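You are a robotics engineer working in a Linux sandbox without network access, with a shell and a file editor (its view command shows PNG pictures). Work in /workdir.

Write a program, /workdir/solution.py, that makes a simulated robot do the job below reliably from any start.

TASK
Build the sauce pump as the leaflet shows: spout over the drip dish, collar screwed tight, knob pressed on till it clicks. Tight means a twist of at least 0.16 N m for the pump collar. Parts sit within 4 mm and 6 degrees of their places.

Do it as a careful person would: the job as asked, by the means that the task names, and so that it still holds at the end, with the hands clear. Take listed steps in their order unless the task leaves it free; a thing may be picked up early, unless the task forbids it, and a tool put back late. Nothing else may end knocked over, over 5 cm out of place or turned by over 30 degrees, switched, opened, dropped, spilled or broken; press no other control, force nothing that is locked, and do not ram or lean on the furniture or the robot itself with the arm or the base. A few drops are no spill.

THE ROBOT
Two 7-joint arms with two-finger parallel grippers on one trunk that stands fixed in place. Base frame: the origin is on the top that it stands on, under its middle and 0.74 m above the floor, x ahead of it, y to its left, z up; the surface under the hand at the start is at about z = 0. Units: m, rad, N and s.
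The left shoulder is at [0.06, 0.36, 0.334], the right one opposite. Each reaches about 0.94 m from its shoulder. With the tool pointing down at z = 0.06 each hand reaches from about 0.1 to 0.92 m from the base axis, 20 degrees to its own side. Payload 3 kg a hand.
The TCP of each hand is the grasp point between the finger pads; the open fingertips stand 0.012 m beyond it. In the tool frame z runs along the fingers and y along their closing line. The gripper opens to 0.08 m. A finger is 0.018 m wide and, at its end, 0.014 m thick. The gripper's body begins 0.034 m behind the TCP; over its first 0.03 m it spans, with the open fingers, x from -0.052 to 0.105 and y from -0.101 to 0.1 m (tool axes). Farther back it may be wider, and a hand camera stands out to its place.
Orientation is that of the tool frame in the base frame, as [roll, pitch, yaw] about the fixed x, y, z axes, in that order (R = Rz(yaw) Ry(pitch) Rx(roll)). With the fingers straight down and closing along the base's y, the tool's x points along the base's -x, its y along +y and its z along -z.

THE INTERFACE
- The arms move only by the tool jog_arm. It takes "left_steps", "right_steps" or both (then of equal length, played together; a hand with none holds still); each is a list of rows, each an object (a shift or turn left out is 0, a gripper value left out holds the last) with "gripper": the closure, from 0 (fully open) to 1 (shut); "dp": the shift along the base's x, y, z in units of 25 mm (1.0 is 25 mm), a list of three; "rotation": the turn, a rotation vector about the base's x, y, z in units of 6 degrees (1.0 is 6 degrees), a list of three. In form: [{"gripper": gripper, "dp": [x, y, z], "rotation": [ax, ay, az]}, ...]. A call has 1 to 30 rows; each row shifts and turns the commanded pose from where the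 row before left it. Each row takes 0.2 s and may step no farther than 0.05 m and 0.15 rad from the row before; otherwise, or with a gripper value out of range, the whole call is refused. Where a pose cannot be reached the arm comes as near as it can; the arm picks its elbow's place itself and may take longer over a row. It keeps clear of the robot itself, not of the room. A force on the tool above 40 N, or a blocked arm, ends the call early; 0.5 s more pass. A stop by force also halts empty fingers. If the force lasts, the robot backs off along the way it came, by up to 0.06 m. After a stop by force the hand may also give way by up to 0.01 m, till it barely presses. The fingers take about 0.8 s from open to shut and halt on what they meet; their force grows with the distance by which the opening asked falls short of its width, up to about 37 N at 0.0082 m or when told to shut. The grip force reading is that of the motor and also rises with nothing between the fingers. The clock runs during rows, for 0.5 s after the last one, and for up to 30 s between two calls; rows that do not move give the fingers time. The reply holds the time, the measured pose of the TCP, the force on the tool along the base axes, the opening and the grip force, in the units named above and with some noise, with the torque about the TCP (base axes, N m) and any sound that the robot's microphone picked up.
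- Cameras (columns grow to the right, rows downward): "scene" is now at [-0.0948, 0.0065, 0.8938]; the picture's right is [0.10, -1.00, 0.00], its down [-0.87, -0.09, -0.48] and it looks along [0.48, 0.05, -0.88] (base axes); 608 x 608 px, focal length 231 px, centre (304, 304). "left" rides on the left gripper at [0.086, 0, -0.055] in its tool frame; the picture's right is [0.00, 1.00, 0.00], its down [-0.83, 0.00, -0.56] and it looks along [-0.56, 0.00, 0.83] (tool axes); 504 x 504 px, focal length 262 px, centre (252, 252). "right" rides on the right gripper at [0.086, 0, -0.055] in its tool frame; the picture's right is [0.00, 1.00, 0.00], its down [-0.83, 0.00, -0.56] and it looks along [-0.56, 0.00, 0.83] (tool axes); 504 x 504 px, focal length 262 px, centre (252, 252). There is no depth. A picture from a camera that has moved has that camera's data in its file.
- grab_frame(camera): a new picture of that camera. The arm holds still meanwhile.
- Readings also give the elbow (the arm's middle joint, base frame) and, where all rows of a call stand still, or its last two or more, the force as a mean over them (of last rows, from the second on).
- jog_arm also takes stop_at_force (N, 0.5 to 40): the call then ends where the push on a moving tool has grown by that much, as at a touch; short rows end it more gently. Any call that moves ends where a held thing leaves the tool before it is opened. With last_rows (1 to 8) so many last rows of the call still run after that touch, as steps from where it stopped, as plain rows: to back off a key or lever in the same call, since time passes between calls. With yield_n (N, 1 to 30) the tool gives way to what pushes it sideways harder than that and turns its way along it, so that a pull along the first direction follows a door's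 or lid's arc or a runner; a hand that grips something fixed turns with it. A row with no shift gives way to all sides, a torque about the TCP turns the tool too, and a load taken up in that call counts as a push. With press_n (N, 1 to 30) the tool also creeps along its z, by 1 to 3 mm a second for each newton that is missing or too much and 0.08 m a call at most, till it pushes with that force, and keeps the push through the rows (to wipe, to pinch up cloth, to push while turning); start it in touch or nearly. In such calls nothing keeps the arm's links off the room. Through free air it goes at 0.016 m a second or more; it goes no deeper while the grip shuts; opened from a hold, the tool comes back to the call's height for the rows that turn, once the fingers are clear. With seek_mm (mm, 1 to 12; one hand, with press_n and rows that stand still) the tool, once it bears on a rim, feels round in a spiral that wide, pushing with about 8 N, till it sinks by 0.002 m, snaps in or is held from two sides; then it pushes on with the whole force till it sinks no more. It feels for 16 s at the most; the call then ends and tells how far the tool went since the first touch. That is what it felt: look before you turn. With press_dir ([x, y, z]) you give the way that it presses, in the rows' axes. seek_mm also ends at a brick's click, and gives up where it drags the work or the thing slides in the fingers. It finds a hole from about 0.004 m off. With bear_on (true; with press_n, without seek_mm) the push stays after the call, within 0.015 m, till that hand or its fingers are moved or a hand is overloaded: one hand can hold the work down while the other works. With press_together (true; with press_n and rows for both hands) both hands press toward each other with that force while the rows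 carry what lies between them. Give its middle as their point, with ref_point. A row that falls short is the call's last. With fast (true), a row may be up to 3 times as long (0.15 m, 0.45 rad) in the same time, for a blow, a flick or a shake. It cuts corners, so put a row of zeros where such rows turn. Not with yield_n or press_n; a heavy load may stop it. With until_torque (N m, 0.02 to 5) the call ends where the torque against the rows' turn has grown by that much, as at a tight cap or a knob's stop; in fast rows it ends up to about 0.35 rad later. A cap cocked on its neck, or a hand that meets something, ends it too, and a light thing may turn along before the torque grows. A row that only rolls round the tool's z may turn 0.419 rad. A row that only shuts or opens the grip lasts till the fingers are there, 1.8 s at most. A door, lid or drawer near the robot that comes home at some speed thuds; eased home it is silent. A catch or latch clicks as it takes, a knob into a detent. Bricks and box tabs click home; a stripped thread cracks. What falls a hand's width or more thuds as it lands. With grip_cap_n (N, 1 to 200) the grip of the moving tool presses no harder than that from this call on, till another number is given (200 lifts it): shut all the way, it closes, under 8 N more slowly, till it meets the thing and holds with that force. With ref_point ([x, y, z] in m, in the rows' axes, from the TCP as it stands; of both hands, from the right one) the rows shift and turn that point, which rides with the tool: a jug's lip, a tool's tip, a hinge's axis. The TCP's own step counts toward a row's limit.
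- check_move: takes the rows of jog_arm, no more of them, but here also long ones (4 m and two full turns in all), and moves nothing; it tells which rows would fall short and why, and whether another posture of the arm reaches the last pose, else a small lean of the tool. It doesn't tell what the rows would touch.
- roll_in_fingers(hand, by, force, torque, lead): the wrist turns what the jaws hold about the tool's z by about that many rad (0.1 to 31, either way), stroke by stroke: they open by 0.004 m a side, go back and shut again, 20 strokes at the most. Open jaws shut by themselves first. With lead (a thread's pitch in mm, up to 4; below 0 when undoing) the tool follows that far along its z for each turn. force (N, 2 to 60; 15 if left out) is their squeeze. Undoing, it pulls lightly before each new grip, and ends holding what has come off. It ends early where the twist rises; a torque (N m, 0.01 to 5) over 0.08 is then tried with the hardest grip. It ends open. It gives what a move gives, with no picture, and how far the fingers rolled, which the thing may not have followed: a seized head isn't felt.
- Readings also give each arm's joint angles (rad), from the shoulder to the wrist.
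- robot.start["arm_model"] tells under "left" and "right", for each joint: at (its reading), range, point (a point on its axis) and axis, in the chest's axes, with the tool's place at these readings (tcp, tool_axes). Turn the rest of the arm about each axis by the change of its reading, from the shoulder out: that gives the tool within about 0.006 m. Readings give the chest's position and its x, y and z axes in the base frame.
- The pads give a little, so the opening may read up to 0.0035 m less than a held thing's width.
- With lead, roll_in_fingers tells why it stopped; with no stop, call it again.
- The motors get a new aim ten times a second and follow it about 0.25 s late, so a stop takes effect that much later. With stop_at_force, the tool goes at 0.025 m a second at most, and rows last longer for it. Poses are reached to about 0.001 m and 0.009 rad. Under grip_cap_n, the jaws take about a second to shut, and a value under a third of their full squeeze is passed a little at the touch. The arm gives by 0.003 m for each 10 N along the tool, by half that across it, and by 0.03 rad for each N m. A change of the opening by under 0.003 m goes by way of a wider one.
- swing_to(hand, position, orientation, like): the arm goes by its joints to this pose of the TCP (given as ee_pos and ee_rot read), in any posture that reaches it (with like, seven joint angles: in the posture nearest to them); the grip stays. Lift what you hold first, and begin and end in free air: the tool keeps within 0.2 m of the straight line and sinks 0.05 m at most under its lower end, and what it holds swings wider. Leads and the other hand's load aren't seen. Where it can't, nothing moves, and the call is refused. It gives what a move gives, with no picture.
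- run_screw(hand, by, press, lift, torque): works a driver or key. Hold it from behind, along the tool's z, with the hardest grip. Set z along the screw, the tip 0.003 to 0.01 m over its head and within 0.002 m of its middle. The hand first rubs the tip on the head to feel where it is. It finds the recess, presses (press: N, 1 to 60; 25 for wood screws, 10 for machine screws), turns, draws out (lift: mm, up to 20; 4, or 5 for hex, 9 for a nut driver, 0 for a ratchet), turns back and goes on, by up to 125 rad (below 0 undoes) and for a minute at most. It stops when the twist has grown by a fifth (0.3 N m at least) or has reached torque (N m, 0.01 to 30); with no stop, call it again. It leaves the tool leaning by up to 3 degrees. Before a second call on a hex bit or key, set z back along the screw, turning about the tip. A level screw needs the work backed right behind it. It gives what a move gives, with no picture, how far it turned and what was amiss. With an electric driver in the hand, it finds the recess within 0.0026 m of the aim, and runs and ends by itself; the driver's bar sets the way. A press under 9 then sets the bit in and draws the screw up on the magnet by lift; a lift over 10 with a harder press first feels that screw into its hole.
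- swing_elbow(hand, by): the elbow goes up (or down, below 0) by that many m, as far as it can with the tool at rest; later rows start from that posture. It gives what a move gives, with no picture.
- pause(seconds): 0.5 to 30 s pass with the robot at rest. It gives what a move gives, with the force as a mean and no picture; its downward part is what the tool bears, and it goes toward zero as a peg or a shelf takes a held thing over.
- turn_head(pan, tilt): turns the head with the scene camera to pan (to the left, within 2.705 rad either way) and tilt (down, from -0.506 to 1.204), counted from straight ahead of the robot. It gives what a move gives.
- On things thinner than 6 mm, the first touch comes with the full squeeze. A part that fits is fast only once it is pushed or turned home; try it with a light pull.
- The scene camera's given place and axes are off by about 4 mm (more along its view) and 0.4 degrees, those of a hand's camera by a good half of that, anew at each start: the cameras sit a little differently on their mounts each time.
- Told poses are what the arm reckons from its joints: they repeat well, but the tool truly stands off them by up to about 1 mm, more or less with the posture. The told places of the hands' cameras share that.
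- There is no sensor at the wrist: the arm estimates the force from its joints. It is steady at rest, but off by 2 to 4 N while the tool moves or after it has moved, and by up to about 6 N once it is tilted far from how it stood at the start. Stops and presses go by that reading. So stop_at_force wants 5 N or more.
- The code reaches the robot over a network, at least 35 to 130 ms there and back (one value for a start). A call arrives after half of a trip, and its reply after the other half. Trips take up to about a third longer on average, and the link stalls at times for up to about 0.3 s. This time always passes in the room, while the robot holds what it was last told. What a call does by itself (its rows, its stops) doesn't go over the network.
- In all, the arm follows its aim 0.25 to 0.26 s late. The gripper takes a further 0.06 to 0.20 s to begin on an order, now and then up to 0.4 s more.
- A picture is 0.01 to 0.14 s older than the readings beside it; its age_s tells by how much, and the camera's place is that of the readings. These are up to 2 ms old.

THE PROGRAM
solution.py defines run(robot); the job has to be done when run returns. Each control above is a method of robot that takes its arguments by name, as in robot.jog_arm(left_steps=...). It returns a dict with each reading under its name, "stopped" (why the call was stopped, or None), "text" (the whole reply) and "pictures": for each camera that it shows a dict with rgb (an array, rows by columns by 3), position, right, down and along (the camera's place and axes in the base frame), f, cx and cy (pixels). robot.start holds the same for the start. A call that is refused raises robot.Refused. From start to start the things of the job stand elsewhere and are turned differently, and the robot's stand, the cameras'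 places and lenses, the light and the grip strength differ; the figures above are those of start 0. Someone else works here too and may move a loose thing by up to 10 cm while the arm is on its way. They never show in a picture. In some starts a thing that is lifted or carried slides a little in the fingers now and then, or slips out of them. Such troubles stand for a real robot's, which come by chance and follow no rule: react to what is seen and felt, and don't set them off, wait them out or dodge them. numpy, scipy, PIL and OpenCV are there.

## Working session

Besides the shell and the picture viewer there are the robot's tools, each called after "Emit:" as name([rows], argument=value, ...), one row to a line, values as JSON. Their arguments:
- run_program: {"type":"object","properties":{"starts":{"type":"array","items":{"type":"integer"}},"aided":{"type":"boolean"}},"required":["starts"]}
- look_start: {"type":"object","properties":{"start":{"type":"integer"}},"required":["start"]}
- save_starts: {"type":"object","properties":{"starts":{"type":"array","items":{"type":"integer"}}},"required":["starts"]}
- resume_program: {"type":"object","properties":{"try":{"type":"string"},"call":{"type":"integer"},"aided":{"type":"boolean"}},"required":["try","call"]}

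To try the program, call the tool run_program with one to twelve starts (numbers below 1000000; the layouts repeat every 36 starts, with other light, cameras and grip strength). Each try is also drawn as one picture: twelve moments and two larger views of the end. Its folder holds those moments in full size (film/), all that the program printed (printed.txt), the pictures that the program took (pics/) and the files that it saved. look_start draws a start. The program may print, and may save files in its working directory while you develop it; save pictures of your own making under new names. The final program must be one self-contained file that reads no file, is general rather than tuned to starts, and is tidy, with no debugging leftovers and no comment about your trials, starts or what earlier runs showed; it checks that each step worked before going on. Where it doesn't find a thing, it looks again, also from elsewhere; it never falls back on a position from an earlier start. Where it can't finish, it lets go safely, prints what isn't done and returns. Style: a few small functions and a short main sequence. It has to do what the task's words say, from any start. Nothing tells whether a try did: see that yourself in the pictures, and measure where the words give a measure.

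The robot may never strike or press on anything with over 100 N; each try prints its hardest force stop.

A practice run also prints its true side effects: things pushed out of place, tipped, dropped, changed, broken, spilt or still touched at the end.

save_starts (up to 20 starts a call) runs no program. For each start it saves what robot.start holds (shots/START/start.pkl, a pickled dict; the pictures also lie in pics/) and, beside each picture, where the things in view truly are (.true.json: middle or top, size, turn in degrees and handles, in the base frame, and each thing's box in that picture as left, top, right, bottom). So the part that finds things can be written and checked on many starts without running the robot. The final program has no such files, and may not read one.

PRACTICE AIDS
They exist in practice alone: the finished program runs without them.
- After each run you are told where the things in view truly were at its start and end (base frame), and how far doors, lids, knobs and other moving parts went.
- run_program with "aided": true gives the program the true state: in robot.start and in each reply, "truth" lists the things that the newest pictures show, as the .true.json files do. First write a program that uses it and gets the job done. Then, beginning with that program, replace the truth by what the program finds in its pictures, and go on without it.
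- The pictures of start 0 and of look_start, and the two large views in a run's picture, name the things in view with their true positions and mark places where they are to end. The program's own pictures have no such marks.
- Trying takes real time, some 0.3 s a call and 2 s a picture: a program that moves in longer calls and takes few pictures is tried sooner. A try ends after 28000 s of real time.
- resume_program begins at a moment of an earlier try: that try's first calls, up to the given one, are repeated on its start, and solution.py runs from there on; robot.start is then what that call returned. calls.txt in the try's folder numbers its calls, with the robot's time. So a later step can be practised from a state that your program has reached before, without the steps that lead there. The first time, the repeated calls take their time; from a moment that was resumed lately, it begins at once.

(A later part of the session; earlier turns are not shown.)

```bash
cd /workdir && cat src/see.py src/find.py
```

```text
# ---------------------------------------------------------------- seeing

LENS = shift([.0857, 0, -.0546]) @ spin(Y, -34) @ spin(Z, 90)


def blur(image, sigma):
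    return cv2.GaussianBlur(image, (0, 0), sigma)


def morph(image, operation, size):
    return cv2.morphologyEx(np.float32(image), operation, cv2.getStructuringElement(cv2.MORPH_ELLIPSE, (size, size)))


def sample(image, uv):
    """Image values at rows of pixel places; zero outside the picture."""
    out = cv2.remap(image, uv.reshape(-1, uv.shape[-2], 2).astype(np.float32) - .5, None, cv2.INTER_LINEAR)
    return out.reshape(uv.shape[:-1] + image.shape[2:])


def edge_map(rgb):
    """Strength and direction of the edges, the direction as a doubled angle."""
    tone = blur(np.log(rgb.astype(np.float32) + 25), .6)
    gx, gy = (cv2.Scharr(tone, -1, *d) / 32 for d in ((1, 0), (0, 1)))
    field = np.dstack([(gy * gy - gx * gx).sum(2), -2 * (gx * gy).sum(2)])
    energy = (gx * gx + gy * gy).sum(2)
    return field / (.5 * energy + blur(energy, 2) + .0015)[..., None]


def colour_mask(rgb, colour):
    """Pixels that are striped, blue, green or plain (steel, white, black); print on orange cloth doesn't count."""
    r, g, b = np.moveaxis(blur(rgb.astype(np.float32), .7) + 12, 2, 0)
    blue, green = (b > 1.2 * r) & (b > 1.05 * g), (g > 1.2 * r) & (g > 1.15 * b)
    wood = (r > 1.45 * b) & (r < 1.6 * g)
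    warmth, redness = (np.median(np.append(ratio[wood], usual)) for ratio, usual in ((r / b, 2), (r / g, 1.3)))
    cloth = morph(morph(r > 1.25 * redness * g, cv2.MORPH_OPEN, 5), cv2.MORPH_CLOSE, 25) > 0
    if colour == "striped":
        stripes = morph(g, cv2.MORPH_CLOSE, 7) > 1.15 * morph(g, cv2.MORPH_OPEN, 7) + 1
        return morph(morph(stripes & ~cloth, cv2.MORPH_CLOSE, 7), cv2.MORPH_OPEN, 9)
    mask = {"blue": blue, "green": green, "plain": ~(blue | green | cloth | (r > .74 * warmth * b))}[colour]
    return morph(morph(mask, cv2.MORPH_OPEN, 3), cv2.MORPH_CLOSE, 9)


def agreement(edges, way):
    """How well sampled edges agree with these directions, from -1 to 1."""
    u, v = way[..., 0], way[..., 1]
    return (edges[..., 0] * (u * u - v * v) + 2 * edges[..., 1] * u * v) / (u * u + v * v + 1e-9)


class View:
    """One picture of a hand's camera, with the hand that is in front of it."""

    def __init__(self, picture, arm):
        self.arm, self.rgb, self.edges = arm, picture["rgb"], edge_map(picture["rgb"])
        self.told = frame(picture["position"], [picture[k] for k in ("right", "down", "along")])
        self.f, self.centre = picture["f"], np.array([picture["cx"], picture["cy"]])
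        self.tool = self.told @ inv(LENS)
        self.screens = [(gripper(round(1000 * arm.opening), seen=True), self.tool)]

    @lru_cache(40)
    def stencil(self, colour):
        """The same view, showing only what has this colour."""
        view = copy(self)
        view.rgb = np.dstack([blur(np.float32(200) * colour_mask(self.rgb, colour), 1.2)] * 3)
        view.edges = edge_map(view.rgb + 200)
        return view

    @property
    def T(self):
        return self.told @ self.arm.mount

    def project(self, local):
        return self.centre + self.f * local[..., :2] / np.maximum(local[..., 2:], 1e-3)

    def pixels(self, points):
        return self.project(carry(inv(self.T), points))

    def shows(self, points, others=()):
        """Which points lie in the picture and are not behind the hand or the other things."""
        seen = (np.abs(self.pixels(points) - self.centre) < self.centre - 4).all(-1)
        for shape, T in [*self.screens, *others]:
            own = carry(inv(T), np.vstack([points, self.T[:3, 3]]))
            own, eye = own[:-1], own[-1]
            way = eye - own
            reach = np.clip(((shape.middle - own) * way).sum(1) / (way * way).sum(1), 0, 1)
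            near = seen & (norm(own + reach[:, None] * way - shape.middle, axis=1) < shape.radius)
            if near.any():
                seen[near] = ~shape.hides(own[near], eye)
        return seen

    def outline(self, shape, T, others, steps):
        """Visible edge points of a shape, their normals and lengths in pixels, and the agreement across them."""
        points, along, length = shape.outline(spot(inv(T), self.T[:3, 3]))
        seen = self.shows(carry(T, points), others)
        if not seen.any():
            return np.zeros((0, 3)), np.zeros((0, 2)), np.zeros(0), np.zeros((0, len(steps)))
        points, ahead = carry(T, points[seen]), carry(T, points[seen] + 1e-4 * along[seen])
        uv = self.pixels(points)
        way = unit(self.pixels(ahead) - uv)
        normal = way[:, ::-1] * [1, -1]
        profile = agreement(sample(self.edges, uv[:, None] + steps[:, None] * normal[:, None]), way[:, None])
        return points, normal, length[seen] * self.f / norm(points - self.T[:3, 3], axis=1), profile

    def offsets(self, shape, T, others, reach):
        """Per edge point: pixels to the nearest fitting edge, a weight, and the effect of moving the point."""
        steps = np.arange(-2 * reach - 1, 2 * reach + 1.1, .5)
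        points, normal, length, profile = self.outline(shape, T, others, steps)
        lower, mid, upper = profile[:, :-2], profile[:, 1:-1], profile[:, 2:]
        merit = mid * (mid >= np.maximum(lower, upper)) * np.exp(-.5 * (steps[1:-1] / reach) ** 2)
        pick = np.arange(len(points)), merit.argmax(1)
        bend = np.maximum(2 * mid[pick] - lower[pick] - upper[pick], 1e-6)
        offset = steps[1:-1][pick[1]] + np.clip(.25 * (upper[pick] - lower[pick]) / bend, -.5, .5)
        p = carry(inv(self.T), points)
        slope = np.column_stack([normal, -(normal * p[:, :2]).sum(1) / p[:, 2]]) * self.f / p[:, 2:]
        return points, offset, np.maximum(merit[pick], 0) * np.minimum(length, 8) / 8, slope @ self.T[:3, :3].T


def lever(points, slope, hub):
    """Effect on each edge point of shifts, and of turns about a hub."""
    return np.hstack([slope, np.cross(points - hub, slope)])


def fit(shape, T, views, others, slack, first_reach, axes=np.eye(4), hub=None, start=None):
    """Pull a shape's outline onto the pictures' edges; slack is how far pose T may be off along the axes."""
    hub, P, A = shape.middle if hub is None else hub, T if start is None else start, np.kron(np.eye(2), axes[:3, :3])
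    stiff = A @ np.diag(1 / np.square(slack)) @ A.T
    for reach in np.geomspace(first_reach, 1, 8):
        H, g = stiff.copy(), stiff @ gap(P @ shift(hub), T @ shift(hub))
        for view in views:
            points, offset, weight, slope = view.offsets(shape, P, others, reach)
            J = lever(points, slope, spot(P, hub))
            H, g = H + (J.T * weight) @ J, g + (J.T * weight) @ offset
        P = nudged(P, np.linalg.solve(H, g), hub)
    return P


def matched(shape, T, views, others):
    """How many pixels of the visible outline lie on fitting edges, and how many there are."""
    outlines = [view.outline(shape, T, others, np.array([-.6, 0, .6]))[2:] for view in views]
    return sum(profile.max(1) @ length for length, profile in outlines), sum(length.sum() for length, _ in outlines)


def support(shape, T, views, others):
    """Mean agreement of the pictures' edges with the visible outline."""
    good, size = matched(shape, T, views, others)
    return good / (size + 30)


# ---------------------------------------------------------------- finding

FLAT, LOOSE = (.02, .02, .0003, .002, .002, .2), (.01, .01, .003, .1, .1, .3)  # how far a pose may be off, in m and rad
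SNUG = (.0008, .0008, .0003, .001, .001, .008)
SIGHTS = unit(np.array([ring(np.sqrt(1 - z * z), z, n=233)[89 * i % 233] for i, z in enumerate(np.linspace(-1, 1, 233))]))


def covered(view, items, margin=0):
    """Mask of the pixels that these shapes cover, grown by a margin."""
    mask = np.zeros(view.rgb.shape[:2], np.uint8)
    for shape, T in items:
        for piece in shape.pieces:
            local = carry(inv(view.T) @ T, piece)
            if (local[:, 2] > .005).sum() > 2:
                cv2.fillConvexPoly(mask, cv2.convexHull(view.project(local[local[:, 2] > .005]).astype(np.int32)), 1)
    return cv2.dilate(mask, np.ones((2 * margin + 1,) * 2)) > 0


def unexplained(view, name, things):
    """Mask of the pixels that show neither the robot nor another thing that is known."""
    known = [(SHAPES[n], T) for n, T in things.items() if n != name and (name in FIXTURES or n not in BENEATH)]
    return ~covered(view, [*view.screens, (TRUNK, np.eye(4)), *known], 1)


@lru_cache(None)
def sketches(shape):
    """For each line of sight, some points of the outline and then a point just beside each along its edge."""
    found = []
    for sight in SIGHTS:
        points, along, length = shape.outline(shape.middle + .35 * sight)
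        pick = np.searchsorted(np.cumsum(length), np.linspace(.01, .99, 44) * length.sum())
        found.append(np.vstack([points[pick], points[pick] + .002 * along[pick]]))
    return np.array(found, np.float32)


def rough_scores(shape, poses, views, fields):
    """For each pose, how well its outline agrees with the spread edges in all views that show it."""
    total, seen = np.zeros((2, len(poses)))
    for view, field in zip(views, fields):
        inside = np.flatnonzero((np.abs(view.pixels(spot(poses, shape.middle)) / view.centre - 1) < 1 + shape.radius).all(1))
        for part in (inside[i:i + 2000] for i in range(0, len(inside), 2000)):
            local = (inv(view.T) @ poses[part]).astype(np.float32)
            sight = (spot(local, shape.middle)[:, None] @ local[:, :3, :3])[:, 0] @ -SIGHTS.T
            uv = view.project(carry(local, sketches(shape)[sight.argmax(1)]))
            found = sample(field, uv[:, :44])
            total[part] += agreement(found, uv[:, 44:] - uv[:, :44]).mean(1)
            seen[part] += found[..., 2].mean(1)
    return total / (seen + .8)


def spread_edges(views, mask, step):
    """Mean edge field of some versions of one view, spread by about a step, with the mask as third layer."""
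    fields = [blur(view.edges * mask[..., None], 430 * step) for view in views]
    return np.dstack([np.mean([f / (norm(f, axis=2, keepdims=True) + .0012 / step) for f in fields], 0), mask])


def floor_height(things, places):
    """Height of the table or board under each place."""
    places = places * [1, 1, 0] + .004 * Z
    on = [SHAPES[n].distance(carry(inv(T), places)) < 0 for n, T in things.items() if "board" in n]
    return .008 * np.any([np.zeros(len(places), bool)] + on, 0)


def resting_poses(name, stencils, masks, things, step):
    """Poses all over the table, in the ways it rests, at which most views show the thing's colour."""
    shape, (_, core, _, attitudes) = SHAPES[name], LOOKS[name]
    table = np.mgrid[-.06:.7:step, -.66:.7:step, 0:1].T
    if name not in FIXTURES:
        table[..., 2] = floor_height(things, table.reshape(-1, 3)).reshape(table.shape[:-1])
    poses, apart = [], [cv2.distanceTransform(np.uint8(s.rgb[..., 0] < 100), cv2.DIST_L2, 3) for s in stencils]
    for tilt, turns in attitudes:
        attitude = spin(X, tilt) @ shift(-np.divide(core, 1000))
        places, votes = table - Z * shape.lowest(attitude), 0
        for view, mask, distance in zip(stencils, masks, apart):
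            uv = view.pixels(places)
            votes += (sample(mask, uv) > .9) * np.where(sample(distance, uv) < 1 + 160 * shape.radius, 1, -1)
        poses.append((shift(places[votes > 0])[:, None] @ spin(Z, turns) @ attitude).reshape(-1, 4, 4))
    return np.concatenate(poses)


def guesses(name, views, things, step):
    """The likeliest few poses of a thing, at first resting flat and then shaken about."""
    shape, stencils = SHAPES[name], [view.stencil(LOOKS[name][0]) for view in views]
    masks = [np.float32(unexplained(view, name, things)) for view in views]
    fields = [spread_edges(pair, m, step) for *pair, m in zip(stencils, telling(name, views), masks)]
    poses = resting_poses(name, stencils, masks, things, step)
    score, marks, best = rough_scores(shape, poses, views, fields), carry(poses, shape.middle + np.diag(shape.half)), []
    while len(best) < 14 and (score > .05).any():
        best.append(score.argmax())
        score[norm(marks - marks[best[-1]], axis=2).max(1) < 3 * step] = 0
    poses, free = poses[best], name in PARTS
    for size in (1, 1, .6, .4, .3) if best else ():
        steps = RANDOM.normal(0, size, (80, len(poses), 6)) * [step, step, .003 * free, .12 * free, .12 * free, .08]
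        tried = np.concatenate([poses[None], nudged(poses, steps, shape.middle)])
        score = rough_scores(shape, tried.reshape(-1, 4, 4), views, fields).reshape(tried.shape[:2])
        score -= 20 * np.maximum(np.abs(shape.lowest(tried) - .004) - .005, 0) * free
        poses = tried[score.argmax(0), range(len(poses))][np.argsort(-score.max(0))]
    return poses[:6]


def contrast(name, T, stencils, things):
    """How much of the thing's colour there is inside its outline, and how little just outside."""
    inside, outside = [[100]], [[0] * 20]
    for view in stencils:
        free, (own, rim, halo) = unexplained(view, name, things), (covered(view, [(SHAPES[name], T)], m) for m in (0, 2, 8))
        inside.append(view.rgb[own & free, 0])
        outside.append(view.rgb[halo & ~rim & free, 0])
    return (np.concatenate(inside).mean() / 200) ** .5 * (1 - np.concatenate(outside).mean() / 250) ** (2 * (name in PARTS))


def telling(name, views):
    """The versions of the views whose edges tell most about the thing."""
    return [view.stencil(LOOKS[name][0]) for view in views] if name == "spring" else views


def placed(things, *but):
    return [(SHAPES[name], T) for name, T in things.items() if name not in but]


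def rating(name, T, views, things):
    """How well a thing at pose T explains the pictures' edges and colours."""
    views = [view for view in views if view.shows(carry(T, SHAPES[name].corners)).any()]
    edges = support(SHAPES[name], T, telling(name, views), placed(things, name))
    return edges * contrast(name, T, [view.stencil(LOOKS[name][0]) for view in views], things)


def rested(name, T, things):
    """The pose set down on the table or a board, if it is close to that."""
    shape = SHAPES[name]
    if name not in PARTS or name == "ball":
        T = shift(spot(T, shape.middle)) @ spin(Z, heading(T)) @ shift(-shape.middle)
    corners = carry(T, shape.corners)
    air = (corners[:, 2] - floor_height(things, corners)).min() if name in PARTS else T[2, 3]
    return shift(-Z * air) @ T if abs(air) < .005 else T


def search(name, views, things):
    """Poses at which the thing may be, the likeliest first."""
    shape, step, found = SHAPES[name], np.clip(SHAPES[name].radius / 13, .004, .016), []
    for T in guesses(name, views, things, step):
        near = [view for view in views if view.shows(carry(T, shape.corners)).any()]
        T = fit(shape, T, telling(name, near), placed(things, name), LOOSE if name in PARTS else FLAT, 2 + 300 * step)
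        score = rating(name, T, near, things)
        buried = name in PARTS and any(shape.room(T[None], *thing) < -.005 for thing in placed(things, name, *BENEATH))
        if score > LOOKS[name][2] and not buried:
            found.append((score * len(near) ** (.5 * (name == "ball")), rested(name, T, things)))
    return [T for _, T in sorted(found, key=lambda f: -f[0])]


def wire_scores(poses, view, edges):
    """For each pose of the spring, how well the edges run along its wire, and not beside it."""
    local = carry(np.float32(inv(view.T) @ poses), np.float32(WIRE))
    uv = view.project(local)
    way = np.gradient(uv, axis=1)
    across, length = unit(way)[..., ::-1] * [1, -1] * view.f * .0012 / local[..., 2:], norm(way, axis=-1)
    found = sum(k * sample(edges, uv + s * across) for s, k in ((-1.8, -.3), (-.9, .4), (0, .2), (.9, .4), (1.8, -.3)))
    return (agreement(found, way) * length).sum(1) / length.sum(1)


def trace_spring(view, posed, steps):
    """Shake steps from the spring's supposed pose, and its turn about itself, until its wire fits the picture best."""
    edges = blur(view.edges, .7)
    merit = lambda s: wire_scores(posed(s[:, :6]) @ spin(Z, 90 * s[:, 6]), view, edges) - .004 * (s[:, :6] ** 2).sum(1)
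    steps = np.column_stack([steps, RANDOM.uniform(0, 4, len(steps))])
    steps = steps[np.argsort(-merit(steps))[:50]]
    for size in np.geomspace(.3, .04, 16):
        tried = steps + RANDOM.normal(0, size, (40, *steps.shape)) * np.linspace(0, 1.5, 40)[:, None, None]
        score = merit(tried.reshape(-1, 7)).reshape(40, -1)
        steps = tried[score.argmax(0), range(len(steps))][np.argsort(-score.max(0))[:3 + len(steps) * 3 // 4]]
    return posed(steps[0, :6])


def unspun(name, P, T):
    """Pose P of a round thing, turned about itself to be most like pose T."""
    R = inv(P) @ T
    if name == "ball":
        return shift(spot(P, SHAPES[name].middle) - spot(T, SHAPES[name].middle)) @ T
    return P @ turn(Z * np.arctan2(R[1, 0] - R[0, 1], R[0, 0] + R[1, 1])) if name in PARTS[2:] else P


def refit(name, T, views, things, tight, loose, axes=np.eye(4), hub=None):
    """Fit a thing that should be at pose T; a pose farther off is taken only where it fits clearly better."""
    shape, others = SHAPES[name], placed(things, name)
    hub = shape.middle if hub is None else hub
    posed = lambda steps: nudged(T, steps * loose @ np.kron(np.eye(2), axes[:3, :3]).T, hub)
    steps = RANDOM.normal(0, 1, (4000, 6)) * RANDOM.uniform(.2, 2, (4000, 1))
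    if name == "spring":
        return unspun(name, trace_spring(views[-1], posed, steps), T)
    fields = [spread_edges([view], np.float32(~covered(view, view.screens, 1)), .006) for view in views]
    starts = posed(steps[np.argsort(-rough_scores(shape, posed(steps), views, fields))[:6]])
    fits = [fit(shape, T, views, others, tight, 5, axes, hub)]
    fits += [fit(shape, T, views, others, loose, 5, axes, hub, P) for P in (T, *starts)]
    good, size = np.array([matched(shape, P, views, others) for P in fits]).T
    return unspun(name, fits[np.argmax(good - .3 * size + (.04 * size + 15) * (np.arange(len(fits)) == 0))], T)


def calibrate(arms, views, things):
    """Fit the cameras' mounts together with the places of the big flat things."""
    names = [name for name in FIXTURES if name in things]
    for reach in (3, 2, 2, 1.5, 1, 1):
        H = np.diag(np.r_[np.tile([.002] * 3 + [.004] * 3, 2), np.tile([.05, .05, .0002, .001, .001, .5], len(names))] ** -2.)
        g = H[:, :12] @ np.concatenate([gap(arm.mount, np.eye(4)) for arm in arms])
        for k, name in enumerate(names):
            for view in views:
                points, offset, weight, slope = view.offsets(SHAPES[name], things[name], placed(things, name), reach)
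                J = np.zeros((len(points), len(H) // 6, 6))
                J[:, arms.index(view.arm)] = -lever(points, slope, view.T[:3, 3]) @ np.kron(np.eye(2), view.T[:3, :3])
                J[:, 2 + k] = lever(points, slope, things[name][:3, 3])
                J = J.reshape(len(points), len(H))
                H, g = H + (J.T * weight) @ J, g + (J.T * weight) @ offset
        steps = np.linalg.solve(H, g).reshape(-1, 6)
        for arm, step in zip(arms, steps):
            arm.mount = nudged(arm.mount, step)
        for name, step in zip(names, steps[2:]):
            things[name] = nudged(things[name], step * [1, 1, 0, 0, 0, 1])
```

```bash
cd /workdir && cat src/arm.py src/bench.py
```

```text
# ---------------------------------------------------------------- arms

REST = np.array([0, -.3, 0, 2.2, 0, 1.2, 0])
SWEEP = np.array([.6, .6, .5, .5, .3, .35, .2])
BOUNDS = np.array([[-.35, -.66, 0], [.66, .72, 1.2]])


class Arm:
    """One arm: its kinematics, its rough form as balls, and its present state."""

    def __init__(self, hand, start):
        model, chest = start["arm_model"][hand], np.array(start["chest position"])
        self.hand, self.zero, self.load, self.mount = hand, np.array(model["at"]), None, np.eye(4)
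        self.bias = np.zeros(6)
        self.low, self.high = np.array(model["range"]).T
        self.axes, self.points = unit(np.array(model["axis"])), np.array(model["point"]) + chest
        self.tool = frame(model["tcp"] + chest, model["tool_axes"])
        self.twists = np.zeros((7, 4, 4))
        self.twists[:, :3, :3] = np.cross(np.eye(3), self.axes[:, None])
        self.twists[:, :3, 3] = np.cross(self.points, self.axes)
        (shoulder, _, upper, elbow, wrist, _, flange), axes = self.points, self.axes
        fore = axes[4] * ((elbow - wrist) @ axes[4])
        balls = [(0, shoulder + s * axes[1], .075) for s in (-.06, .06)]
        balls += [(2, shoulder + s * (upper - shoulder), .07) for s in (.35, .6, .85)]
        balls += [(3, elbow + s * axes[3], .068) for s in (-.05, .05)]
        balls += [(4, wrist + s * fore, .062) for s in (.8, .6, .4)]
        balls += [(4, wrist + a * fore + s * axes[5], r) for a, r in ((.22, .055), (0, .062)) for s in (-.065, .065)]
        balls += [(5, flange - s * self.tool[:3, 2], .055) for s in (.09, .14)]
        self.ball_links, self.ball_points, self.radii = map(np.array, zip(*balls))
        self.note(start)

    def note(self, reply):
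        read = lambda key: np.array(reply[f"{self.hand}_{key}"])
        self.q, self.opening = read("joint angles"), float(read("grip_width"))
        self.told = shift(read("ee_pos")) @ turn(Rotation.from_euler("xyz", read("ee_rot")).as_rotvec())

    @property
    def T(self):
        """The tool's pose, made to agree with the place of its camera."""
        return nudged(self.told, self.bias)

    def shape(self):
        return gripper(2 * round(500 * self.opening))

    def held(self):
        """The part in the hand, if any, as a list of shape and pose."""
        return [(SHAPES[self.load.name], self.T @ self.load.pose)] if self.load else []

    def links(self, q):
        a = (q - self.zero)[..., None, None]
        steps = np.eye(4) + np.sin(a) * self.twists + (1 - np.cos(a)) * (self.twists @ self.twists)
        return np.stack(list(accumulate(np.moveaxis(steps, -3, 0), np.matmul)), -3)

    def form(self, q):
        """Tool poses and ball centres in these postures."""
        links = self.links(q)
        own = links[..., self.ball_links, :3, :]
        return links[..., -1, :, :] @ self.tool, (own[..., :3] * self.ball_points[:, None]).sum(-1) + own[..., 3]

    def strain(self, q):
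        """How awkward postures are, joint by joint."""
        limits = np.exp((self.low - q) / .2) + np.exp((q - self.high) / .2)
        return 2 * limits + np.array([.1, .05, .1, 0, .1, .03, .02]) * (q - REST) ** 2

    def solve(self, goals, q, easing=0, rounds=8):
        """Postures that reach the goals, found from postures q, and which of them do reach."""
        for i in range(easing + rounds):
            links = self.links(q)
            tool = links[:, -1] @ self.tool
            axes = (links[..., :3, :3] * self.axes[:, None]).sum(-1)
            points = (links[..., :3, :3] * self.points[:, None]).sum(-1) + links[..., :3, 3]
            J = np.concatenate([np.cross(axes, tool[:, None, :3, 3] - points), .3 * axes], -1)
            miss = gap(tool, goals) * [1, 1, 1, .3, .3, .3]
            ease = np.clip((self.strain(q - .01) - self.strain(q + .01)) * 8, -.3, .3) * (i < easing)
            left = miss - (J * ease[..., None]).sum(1)
            step = ease + (J @ np.linalg.solve(J.transpose(0, 2, 1) @ J + 2e-4 * np.eye(6), left[..., None]))[..., 0]
            q = np.clip(q + step / np.maximum(1, 2 * np.abs(step).max(1, keepdims=True)), self.low + .05, self.high - .05)
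        return q, norm(miss, axis=1) < 5e-4


def tool_room(hand, load, tools, obstacles):
    """Free room round a hand, and the load in it, at each tool pose."""
    room = np.full(tools.shape[:-2], np.inf)
    for shape, poses in [(hand, tools)] + ([(SHAPES[load.name], tools @ load.pose)] if load else []):
        room = np.min([room, shape.lowest(poses)] + [shape.room(poses, *thing) for thing in obstacles], 0)
    return room


def arm_room(arm, q, hand, load, other, other_q, obstacles):
    """Free room round the arm, and between its hand and the robot, in each posture."""
    tools, centres = arm.form(q)
    other_tool, other_centres = other.form(other_q)
    rooms = [np.minimum(centres - BOUNDS[0], BOUNDS[1] - centres).min(-1) - arm.radii]
    rooms += [shape.distance(carry(inv(T), centres), .12) - arm.radii
              for shape, T in [*obstacles, (other.shape(), other_tool)]]
    rooms += [TRUNK.distance(centres[..., 5:, :], .12) - arm.radii[5:] - .005]
    rooms += [(norm(centres[..., None, :] - other_centres, axis=-1) - other.radii).min(-1) - arm.radii - .015]
    rooms += [(norm(centres[..., -6:, None, :] - centres[..., None, :3, :], axis=-1) - arm.radii[:3]).min(-1) - .06]
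    near = np.concatenate([centres[..., :7, :], np.broadcast_to(other_centres, centres.shape)], -2)
    for shape, poses in [(hand, tools)] + ([(SHAPES[load.name], tools @ load.pose)] if load else []):
        corners = carry(poses, shape.corners)[..., :2]
        rooms += [np.minimum(corners - BOUNDS[0, :2], BOUNDS[1, :2] - corners).min(-1)]
        rooms += [shape.distance(carry(inv(poses), near), .12) - np.r_[arm.radii[:7], other.radii + .015]]
        rooms += [shape.room(poses, *body)[..., None] for body in ((other.shape(), other_tool), (TRUNK, np.eye(4)))]
    return np.concatenate(rooms, -1).min(-1)


# ---------------------------------------------------------------- moving

PARK = np.array([0, -.6, 0, 1.9, 0, 1.6, 0])
SEEDS = REST + np.array([[0, 0, 0, 0, 0, 0, -1.8], [0, 0, 0, 0, 0, 0, .8], [-1.2, -.5, 1.2, .4, 0, 0, -1],
                         [1.2, -.5, -1.2, .4, 0, 0, -1], [-.6, .6, .3, .3, 1.6, 0, 0], [.6, .6, -.3, .3, -1.6, 0, 0]])


class Bench:
    """The robot, and what it knows of the things on the table."""

    def __init__(self, robot):
        self.robot, self.things, self.built, self.heard, self.mishaps = robot, {}, [], "", 0
        self.empty, self.taken_from = [], None  # places where a part wasn't after all; where the held part lay
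        self.arms = [Arm(hand, robot.start) for hand in ("left", "right")]

    def call(self, control, **arguments):
        reply = getattr(self.robot, control)(**arguments)
        for arm in self.arms:
            arm.note(reply)
        self.heard += "".join(line for line in reply["text"].splitlines() if line.startswith("heard"))
        return reply

    def look(self, arm):
        view = View(self.robot.grab_frame(camera=arm.hand)["pictures"][arm.hand], arm)
        arm.bias, other = gap(arm.told, view.tool), self.other(arm)
        view.screens += [(other.shape(), other.T)] if other.load else []
        return view

    def other(self, arm):
        return self.arms[arm is self.arms[0]]

    def obstacles(self, *but):
        return placed(self.things, *but)

    def room(self, arm, q):
        """Free room round the arm as it is now, in each of these postures."""
        hand, other = arm.shape(), self.other(arm)
        obstacles = self.obstacles(arm.load and arm.load.name) + other.held()
        return np.minimum(tool_room(hand, arm.load, arm.form(q)[0], obstacles),
                          arm_room(arm, q, hand, arm.load, other, other.q, obstacles))

    def postures(self, arm, paths, load=None):
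        """For each path of tool poses: the easiest free postures along it, and their cost."""
        seeds = np.tile(SEEDS, (len(paths), 1))
        paths = np.repeat(paths, len(SEEDS), 0)
        way = paths[:, 0, :2, 3] - .2 * paths[:, 0, :2, 2] - arm.points[0, :2]
        seeds[:, 0] += np.arctan2(way[:, 1], way[:, 0]) * arm.axes[0, 2]
        q, ok = arm.solve(paths[:, 0], seeds, easing=22)
        track, cost = np.repeat(q[:, None], paths.shape[1], 1), np.full(len(q), np.inf)
        for i in range(1, paths.shape[1]):
            track[ok, i], reached = arm.solve(paths[ok, i], track[ok, i - 1])
            ok[ok] = reached & (np.abs(track[ok, i] - track[ok, i - 1]).max(1) < .7)
        other = self.other(arm)
        other_q = other.q if other.load and not load else PARK
        room = arm_room(arm, track[ok], gripper(60), load, other, other_q, self.obstacles(load and load.name)).min(1)
        cost[ok] = np.where(room > .003, arm.strain(track[ok]).sum(2).max(1) + .01 / (room + .002), np.inf)
        best = cost.reshape(-1, len(SEEDS)).argmin(1) + np.arange(0, len(q), len(SEEDS))
        return track[best], cost[best]

    def open_way(self, arm, a, b):
        """Is the way between two postures free, and one that swing_to takes as it is?"""
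        length = norm((b - a) * SWEEP)
        s = np.linspace(0, 1, 3 + int(length / .012))
        q = a + s[:, None] * (b - a)
        for part in (np.r_[0:len(s) - 1:5, -1], slice(None)):
            room = self.room(arm, q[part])
            need = np.minimum(room[0] + .05 * length * s[part], room[-1] + .05 * length * (1 - s[part]))
            if (room < np.minimum(.022, need) - .002).any():
                return False
        return True

    def waypoints(self, arm, ends, spread):
        """Free postures round the two ends of a move, and between them and the parked one."""
        q = np.repeat(ends, 70, 0)
        steps = RANDOM.normal([.4, 0, .8, 0, 0, 0], [.5, .5, .4, 1, 1, 2], (140, 6)) * RANDOM.uniform(.02, .25, (140, 1))
        near, _ = arm.solve(nudged(arm.form(q)[0], steps), q + RANDOM.normal(0, spread / 3, q.shape), rounds=10)
        far = RANDOM.dirichlet([.6] * 3, 70) @ np.vstack([ends, PARK]) + RANDOM.normal(0, spread, (70, 7))
        nodes = np.clip(np.vstack([near, far, PARK]), arm.low + .1, arm.high - .1)
        return nodes[self.room(arm, nodes) > .012]

    def route(self, arm, goal):
        """Postures that lead round everything from the present one to the goal."""
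        ends = np.array([arm.q, goal])
        if self.open_way(arm, *ends):
            return ends
        for spread in (.2, .4, .7, 1):
            nodes = np.vstack([ends, self.waypoints(arm, ends, spread)])
            cost = .08 + norm((nodes[:, None] - nodes) * SWEEP, axis=2) ** 2
            free = lru_cache(None)(lambda a, b: self.open_way(arm, nodes[a], nodes[b]))
            for _ in range(250):
                far, before = dijkstra(cost, indices=1, return_predecessors=True)
                way = [0]
                while way[-1] > 1 or len(way) == 1:
                    way.append(before[way[-1]])
                if way[-1] < 0:
                    break
                shut = next((pair for pair in zip(way, way[1:]) if not free(*pair)), None)
                if not shut:
                    short = [0]
                    while short[-1] != 1:
                        short.append(next(k for k in way[::-1] if free(short[-1], k)))
                    return nodes[short]
                cost[shut] = cost[shut[::-1]] = 0
        raise Trouble(f"no free way for the {arm.hand} arm")

    def swing(self, arm, a, b):
        """Go from posture a to posture b, in halves where the tool would stray from the straight line."""
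        path = arm.form(np.linspace(a, b, 9))[0]
        at = path[:, :3, 3]
        if norm(at - np.linspace(at[0], at[-1], 9), axis=1).max() > .13 or at[:, 2].min() < at[[0, -1], 2].min() - .03:
            self.swing(arm, a, (a + b) / 2)
            return self.swing(arm, (a + b) / 2, b)
        T = path[-1]
        try:
            reply = self.call("swing_to", hand=arm.hand, position=T[:3, 3].tolist(), like=b.tolist(),
                              orientation=Rotation.from_matrix(T[:3, :3]).as_euler("xyz").tolist())
        except self.robot.Refused as refusal:
            raise Trouble(f"the {arm.hand} arm's move was refused: {refusal}")
        if reply["stopped"]:
            raise Trouble(f"the {arm.hand} arm was stopped: {reply['stopped']}")

    def travel(self, arm, goal):
        if np.abs(goal - arm.q).max() > .025:
            way = self.route(arm, goal)
            for a, b in zip(way, way[1:]):
                self.swing(arm, a, b)

    def jog(self, arm, rows, **options):
        return self.call("jog_arm", **{arm.hand + "_steps": rows}, **options)

    def glide(self, arm, T, pace=.02, **options):
        """Move the tool straight to pose T; tells whether something stopped it."""
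        step = gap(arm.T, T)
        n = min(30, 1 + int(max(norm(step[:3]) / pace, norm(step[3:]) / .1)))
        row = {"dp": (step[:3] / n / .025).tolist(), "rotation": (np.degrees(step[3:]) / n / 6).tolist()}
        return self.jog(arm, [row] * n, **options)["stopped"]

    def grip(self, arm, opening):
        if abs(min(opening, .08) - arm.opening) > .0015 or not opening:
            self.jog(arm, [{"gripper": float(np.clip(1 - opening / .08, 0, 1))}])
```

```bash
cd /workdir && cat src/plan.py
```

```text
# ---------------------------------------------------------------- planning

Way = namedtuple("Way", "point width turns slants cost")
Grip = namedtuple("Grip", "name pose width final")  # a part's pose in the tool frame, and whether it can be built in so
Grasp = namedtuple("Grasp", "tool grip opening cost")
ROUND, TOP, SIDE = np.arange(0, 360, 15), np.arange(-60, 61, 15), np.arange(75, 286, 15)
WAYS = {  # grip point and width in mm; turns of the hand about the part's axis, its slants from that axis; cost
    "jar": [Way((0, 0, 104), 58, (0, 180), TOP, 0)] + [Way((x, 0, 105), 3, (90, 270), TOP, 2) for x in (-58, 58)],
    "body": [Way((0, 0, 130), 35, ROUND, TOP[3:6], 0)] + [Way((0, 0, 85 - z), 33, ROUND, SIDE, z / 25) for z in (0, 10, 25, 45)],
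    "ball": [Way((0, 0, 8), 16, ROUND, TOP, 0)],
    "spring": [Way((0, 0, 65), 26, ROUND, TOP, 0)] + [Way((0, 0, z), 26, ROUND, SIDE, z / 50) for z in (12, 25)],
    "plunger": [Way((0, 0, z), 12, ROUND, TOP, (82 - z) / 30) for z in (82, 72)]
    + [Way((0, 0, z), width, ROUND, SIDE, 0) for z, width in ((7, 28), (28, 12), (42, 12))],
    "collar": [Way((0, 0, 16.5), 46, ROUND, TOP, 0), Way((0, 0, 10), 46, ROUND, TOP, .2), Way((0, 0, 4), 46, ROUND, SIDE, 0)],
    "knob": [Way((0, 0, 20), 38, ROUND, TOP, 0), Way((0, 0, 3), 22, ROUND, SIDE, 0)],
}
PASSING = 2.5  # the cost of passing a part from hand to hand


def backed(tools, distances, way=None):
    """Each tool pose drawn back by the distances, along its own axis or along a way in base axes."""
    steps = np.array(distances)[:, None]
    return tools[:, None] @ shift(-Z * steps) if way is None else shift(way * steps) @ tools[:, None]


def hands_on(way, turns, slants):
    """Tool poses in a part's own frame."""
    return shift(np.divide(way.point, 1000)) @ spin(Z, turns) @ spin(Y, slants) @ DOWN @ shift(-.0025 * Z)


def free_grasps(bench, name, tools, width):
    """For each tool pose: the least rise and widest opening that let the hand come in and shut freely, and their cost."""
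    left, around = np.arange(len(tools)), bench.obstacles(name) + [(arm.shape(), arm.T) for arm in bench.arms if arm.load]
    for extra, rise in ((e, r) for e in (18, 10) for r in (0, .002, .004, .006, .008, .01)):
        tried, hand = shift(Z * rise) @ tools[left], gripper(min(80, width + extra))
        room = tool_room(gripper(width), None, tried, around)
        free = room > .0015
        paths = backed(tried[free], [0, .005, .012, .022, .035, .05, .07])
        rooms = tool_room(hand, None, paths, [*around, (SHAPES[name], bench.things[name])])
        room[free] = np.where(rooms[:, 0] > .0015, rooms[:, 1:].min(1), 0)
        free &= room > .003
        for k in np.flatnonzero(free):
            yield left[k], tried[k], min(80, width + extra), 40 * rise + 4 / extra + .003 / room[k]
        left = left[~free]


def leaves_room(grip):
    """Can the other hand take a part by its top while it is held so?"""
    way = WAYS[grip.name][0]
    takers = hands_on(way, ROUND[::2], 0)
    return gripper(way.width).room(takers, gripper(grip.width), inv(grip.pose)).max() > .008


def grasps(bench, name, jitter):
    """The ways to take hold of a part where it is; one that is held already is taken by its top alone."""
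    offered = any(arm.load for arm in bench.arms)
    ends = [np.eye(4), spin(X, 180) @ shift(-.075 * Z)] if name == "spring" and not offered else [np.eye(4)]
    for P, way in ((bench.things[name] @ end, way) for end in ends for way in WAYS[name] if not (offered and way.slants is SIDE)):
        final, level = way.slants is not SIDE, np.degrees(np.arctan2(P[2, 1], P[2, 0])) * (way.turns is ROUND)
        turns, slants = np.reshape(np.meshgrid(np.add(way.turns, level), way.slants), (2, -1))
        turns += RANDOM.uniform(-jitter, jitter, len(turns)) * (way.turns is ROUND)
        slants += RANDOM.uniform(-jitter, jitter, len(turns))
        tools = P @ hands_on(way, turns, slants)
        costs = way.cost + 1 + tools[:, 2, 2] + 2 * np.abs(tools[:, 2, 1]) + final * ((slants / 60) ** 2 + (slants > 20) * .5)
        keep = np.flatnonzero((tools[:, 2, 2] < -.5) & (np.abs(tools[:, 2, 1]) < .45))
        for k, tool, opening, price in free_grasps(bench, name, tools[keep], way.width):
            grip = Grip(name, inv(tool) @ P, way.width, final)
            if final or leaves_room(grip):
                yield Grasp(tool, grip, opening, costs[keep[k]] + price + RANDOM.random() * bench.mishaps)


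def set_down(bench, arm, grip, goals, rise):
    """The cheapest way to lower a held part onto one of the goal poses: its cost, that goal, and a posture over it,
    a little aside so that the hand's camera sees past the part."""
    tools = goals @ inv(grip.pose)
    paths = np.concatenate([backed(tools, [rise, rise, rise / 2, 0], Z), backed(tools, [.035, .07])], 1)
    paths[:, 0, :2, 3] -= .045 * tools[:, :2, 0]
    around = bench.obstacles(grip.name)
    keep = np.flatnonzero(tool_room(gripper(min(80, grip.width + 10)), None, paths, around).min(1) > .0004)
    keep = keep[tool_room(gripper(grip.width), grip, paths[keep, :2], around).min(1) > .005]
    if not len(keep):
        return np.inf, None, None
    track, cost = bench.postures(arm, paths[keep], grip)
    return cost.min(), goals[keep[cost.argmin()]], track[cost.argmin(), 0]


def choose(bench, name, jitter):
    """The cheapest free arm, grasp and posture with which a part can be built in or passed on, or None."""
    found, options = list(grasps(bench, name, jitter)), []
    tools = np.array([g.tool for g in found]).reshape(-1, 4, 4)
    paths = np.concatenate([backed(tools, [0, .035, .07]), backed(tools, [.03, .06], Z)], 1)
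    for arm in (arm for arm in bench.arms if found and not arm.load):
        track, cost = bench.postures(arm, paths)
        options += [(c + g.cost + PASSING * (not g.grip.final), arm, g, q[2]) for c, g, q in zip(cost, found, track) if c < np.inf]
    least, best = np.inf, None
    for cost, arm, grasp, posture in sorted(options, key=lambda option: option[0]):
        if cost + .7 > least:
            break
        cost += set_down(bench, arm, grasp.grip, *targets(bench, name))[0] if grasp.grip.final else .7
        if cost < least:
            least, best = cost, (arm, grasp, posture)
    return best


def offering(bench, arm):
    """A posture that holds the part out in free air, its top up or toward the other hand."""
    side, top = np.sign(arm.points[0, 1]), SHAPES[arm.load.name].corners[:, 2].max()
    leans, turns = np.reshape(np.meshgrid([0, 25, 50], ROUND), (2, -1))
    tools = shift([.4, 0, .42]) @ spin(X, side * leans) @ spin(Z, turns) @ shift(-top * Z) @ inv(arm.load.pose)
    track, cost = bench.postures(arm, backed(tools, [0, .07]), arm.load)
    cost += leans / 50 + side * tools[:, 1, 2] + RANDOM.random(len(cost)) * bench.mishaps
    if cost.min() == np.inf:
        raise Trouble(f"the {arm.load.name} can't be held out")
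    return track[cost.argmin(), 0]
```

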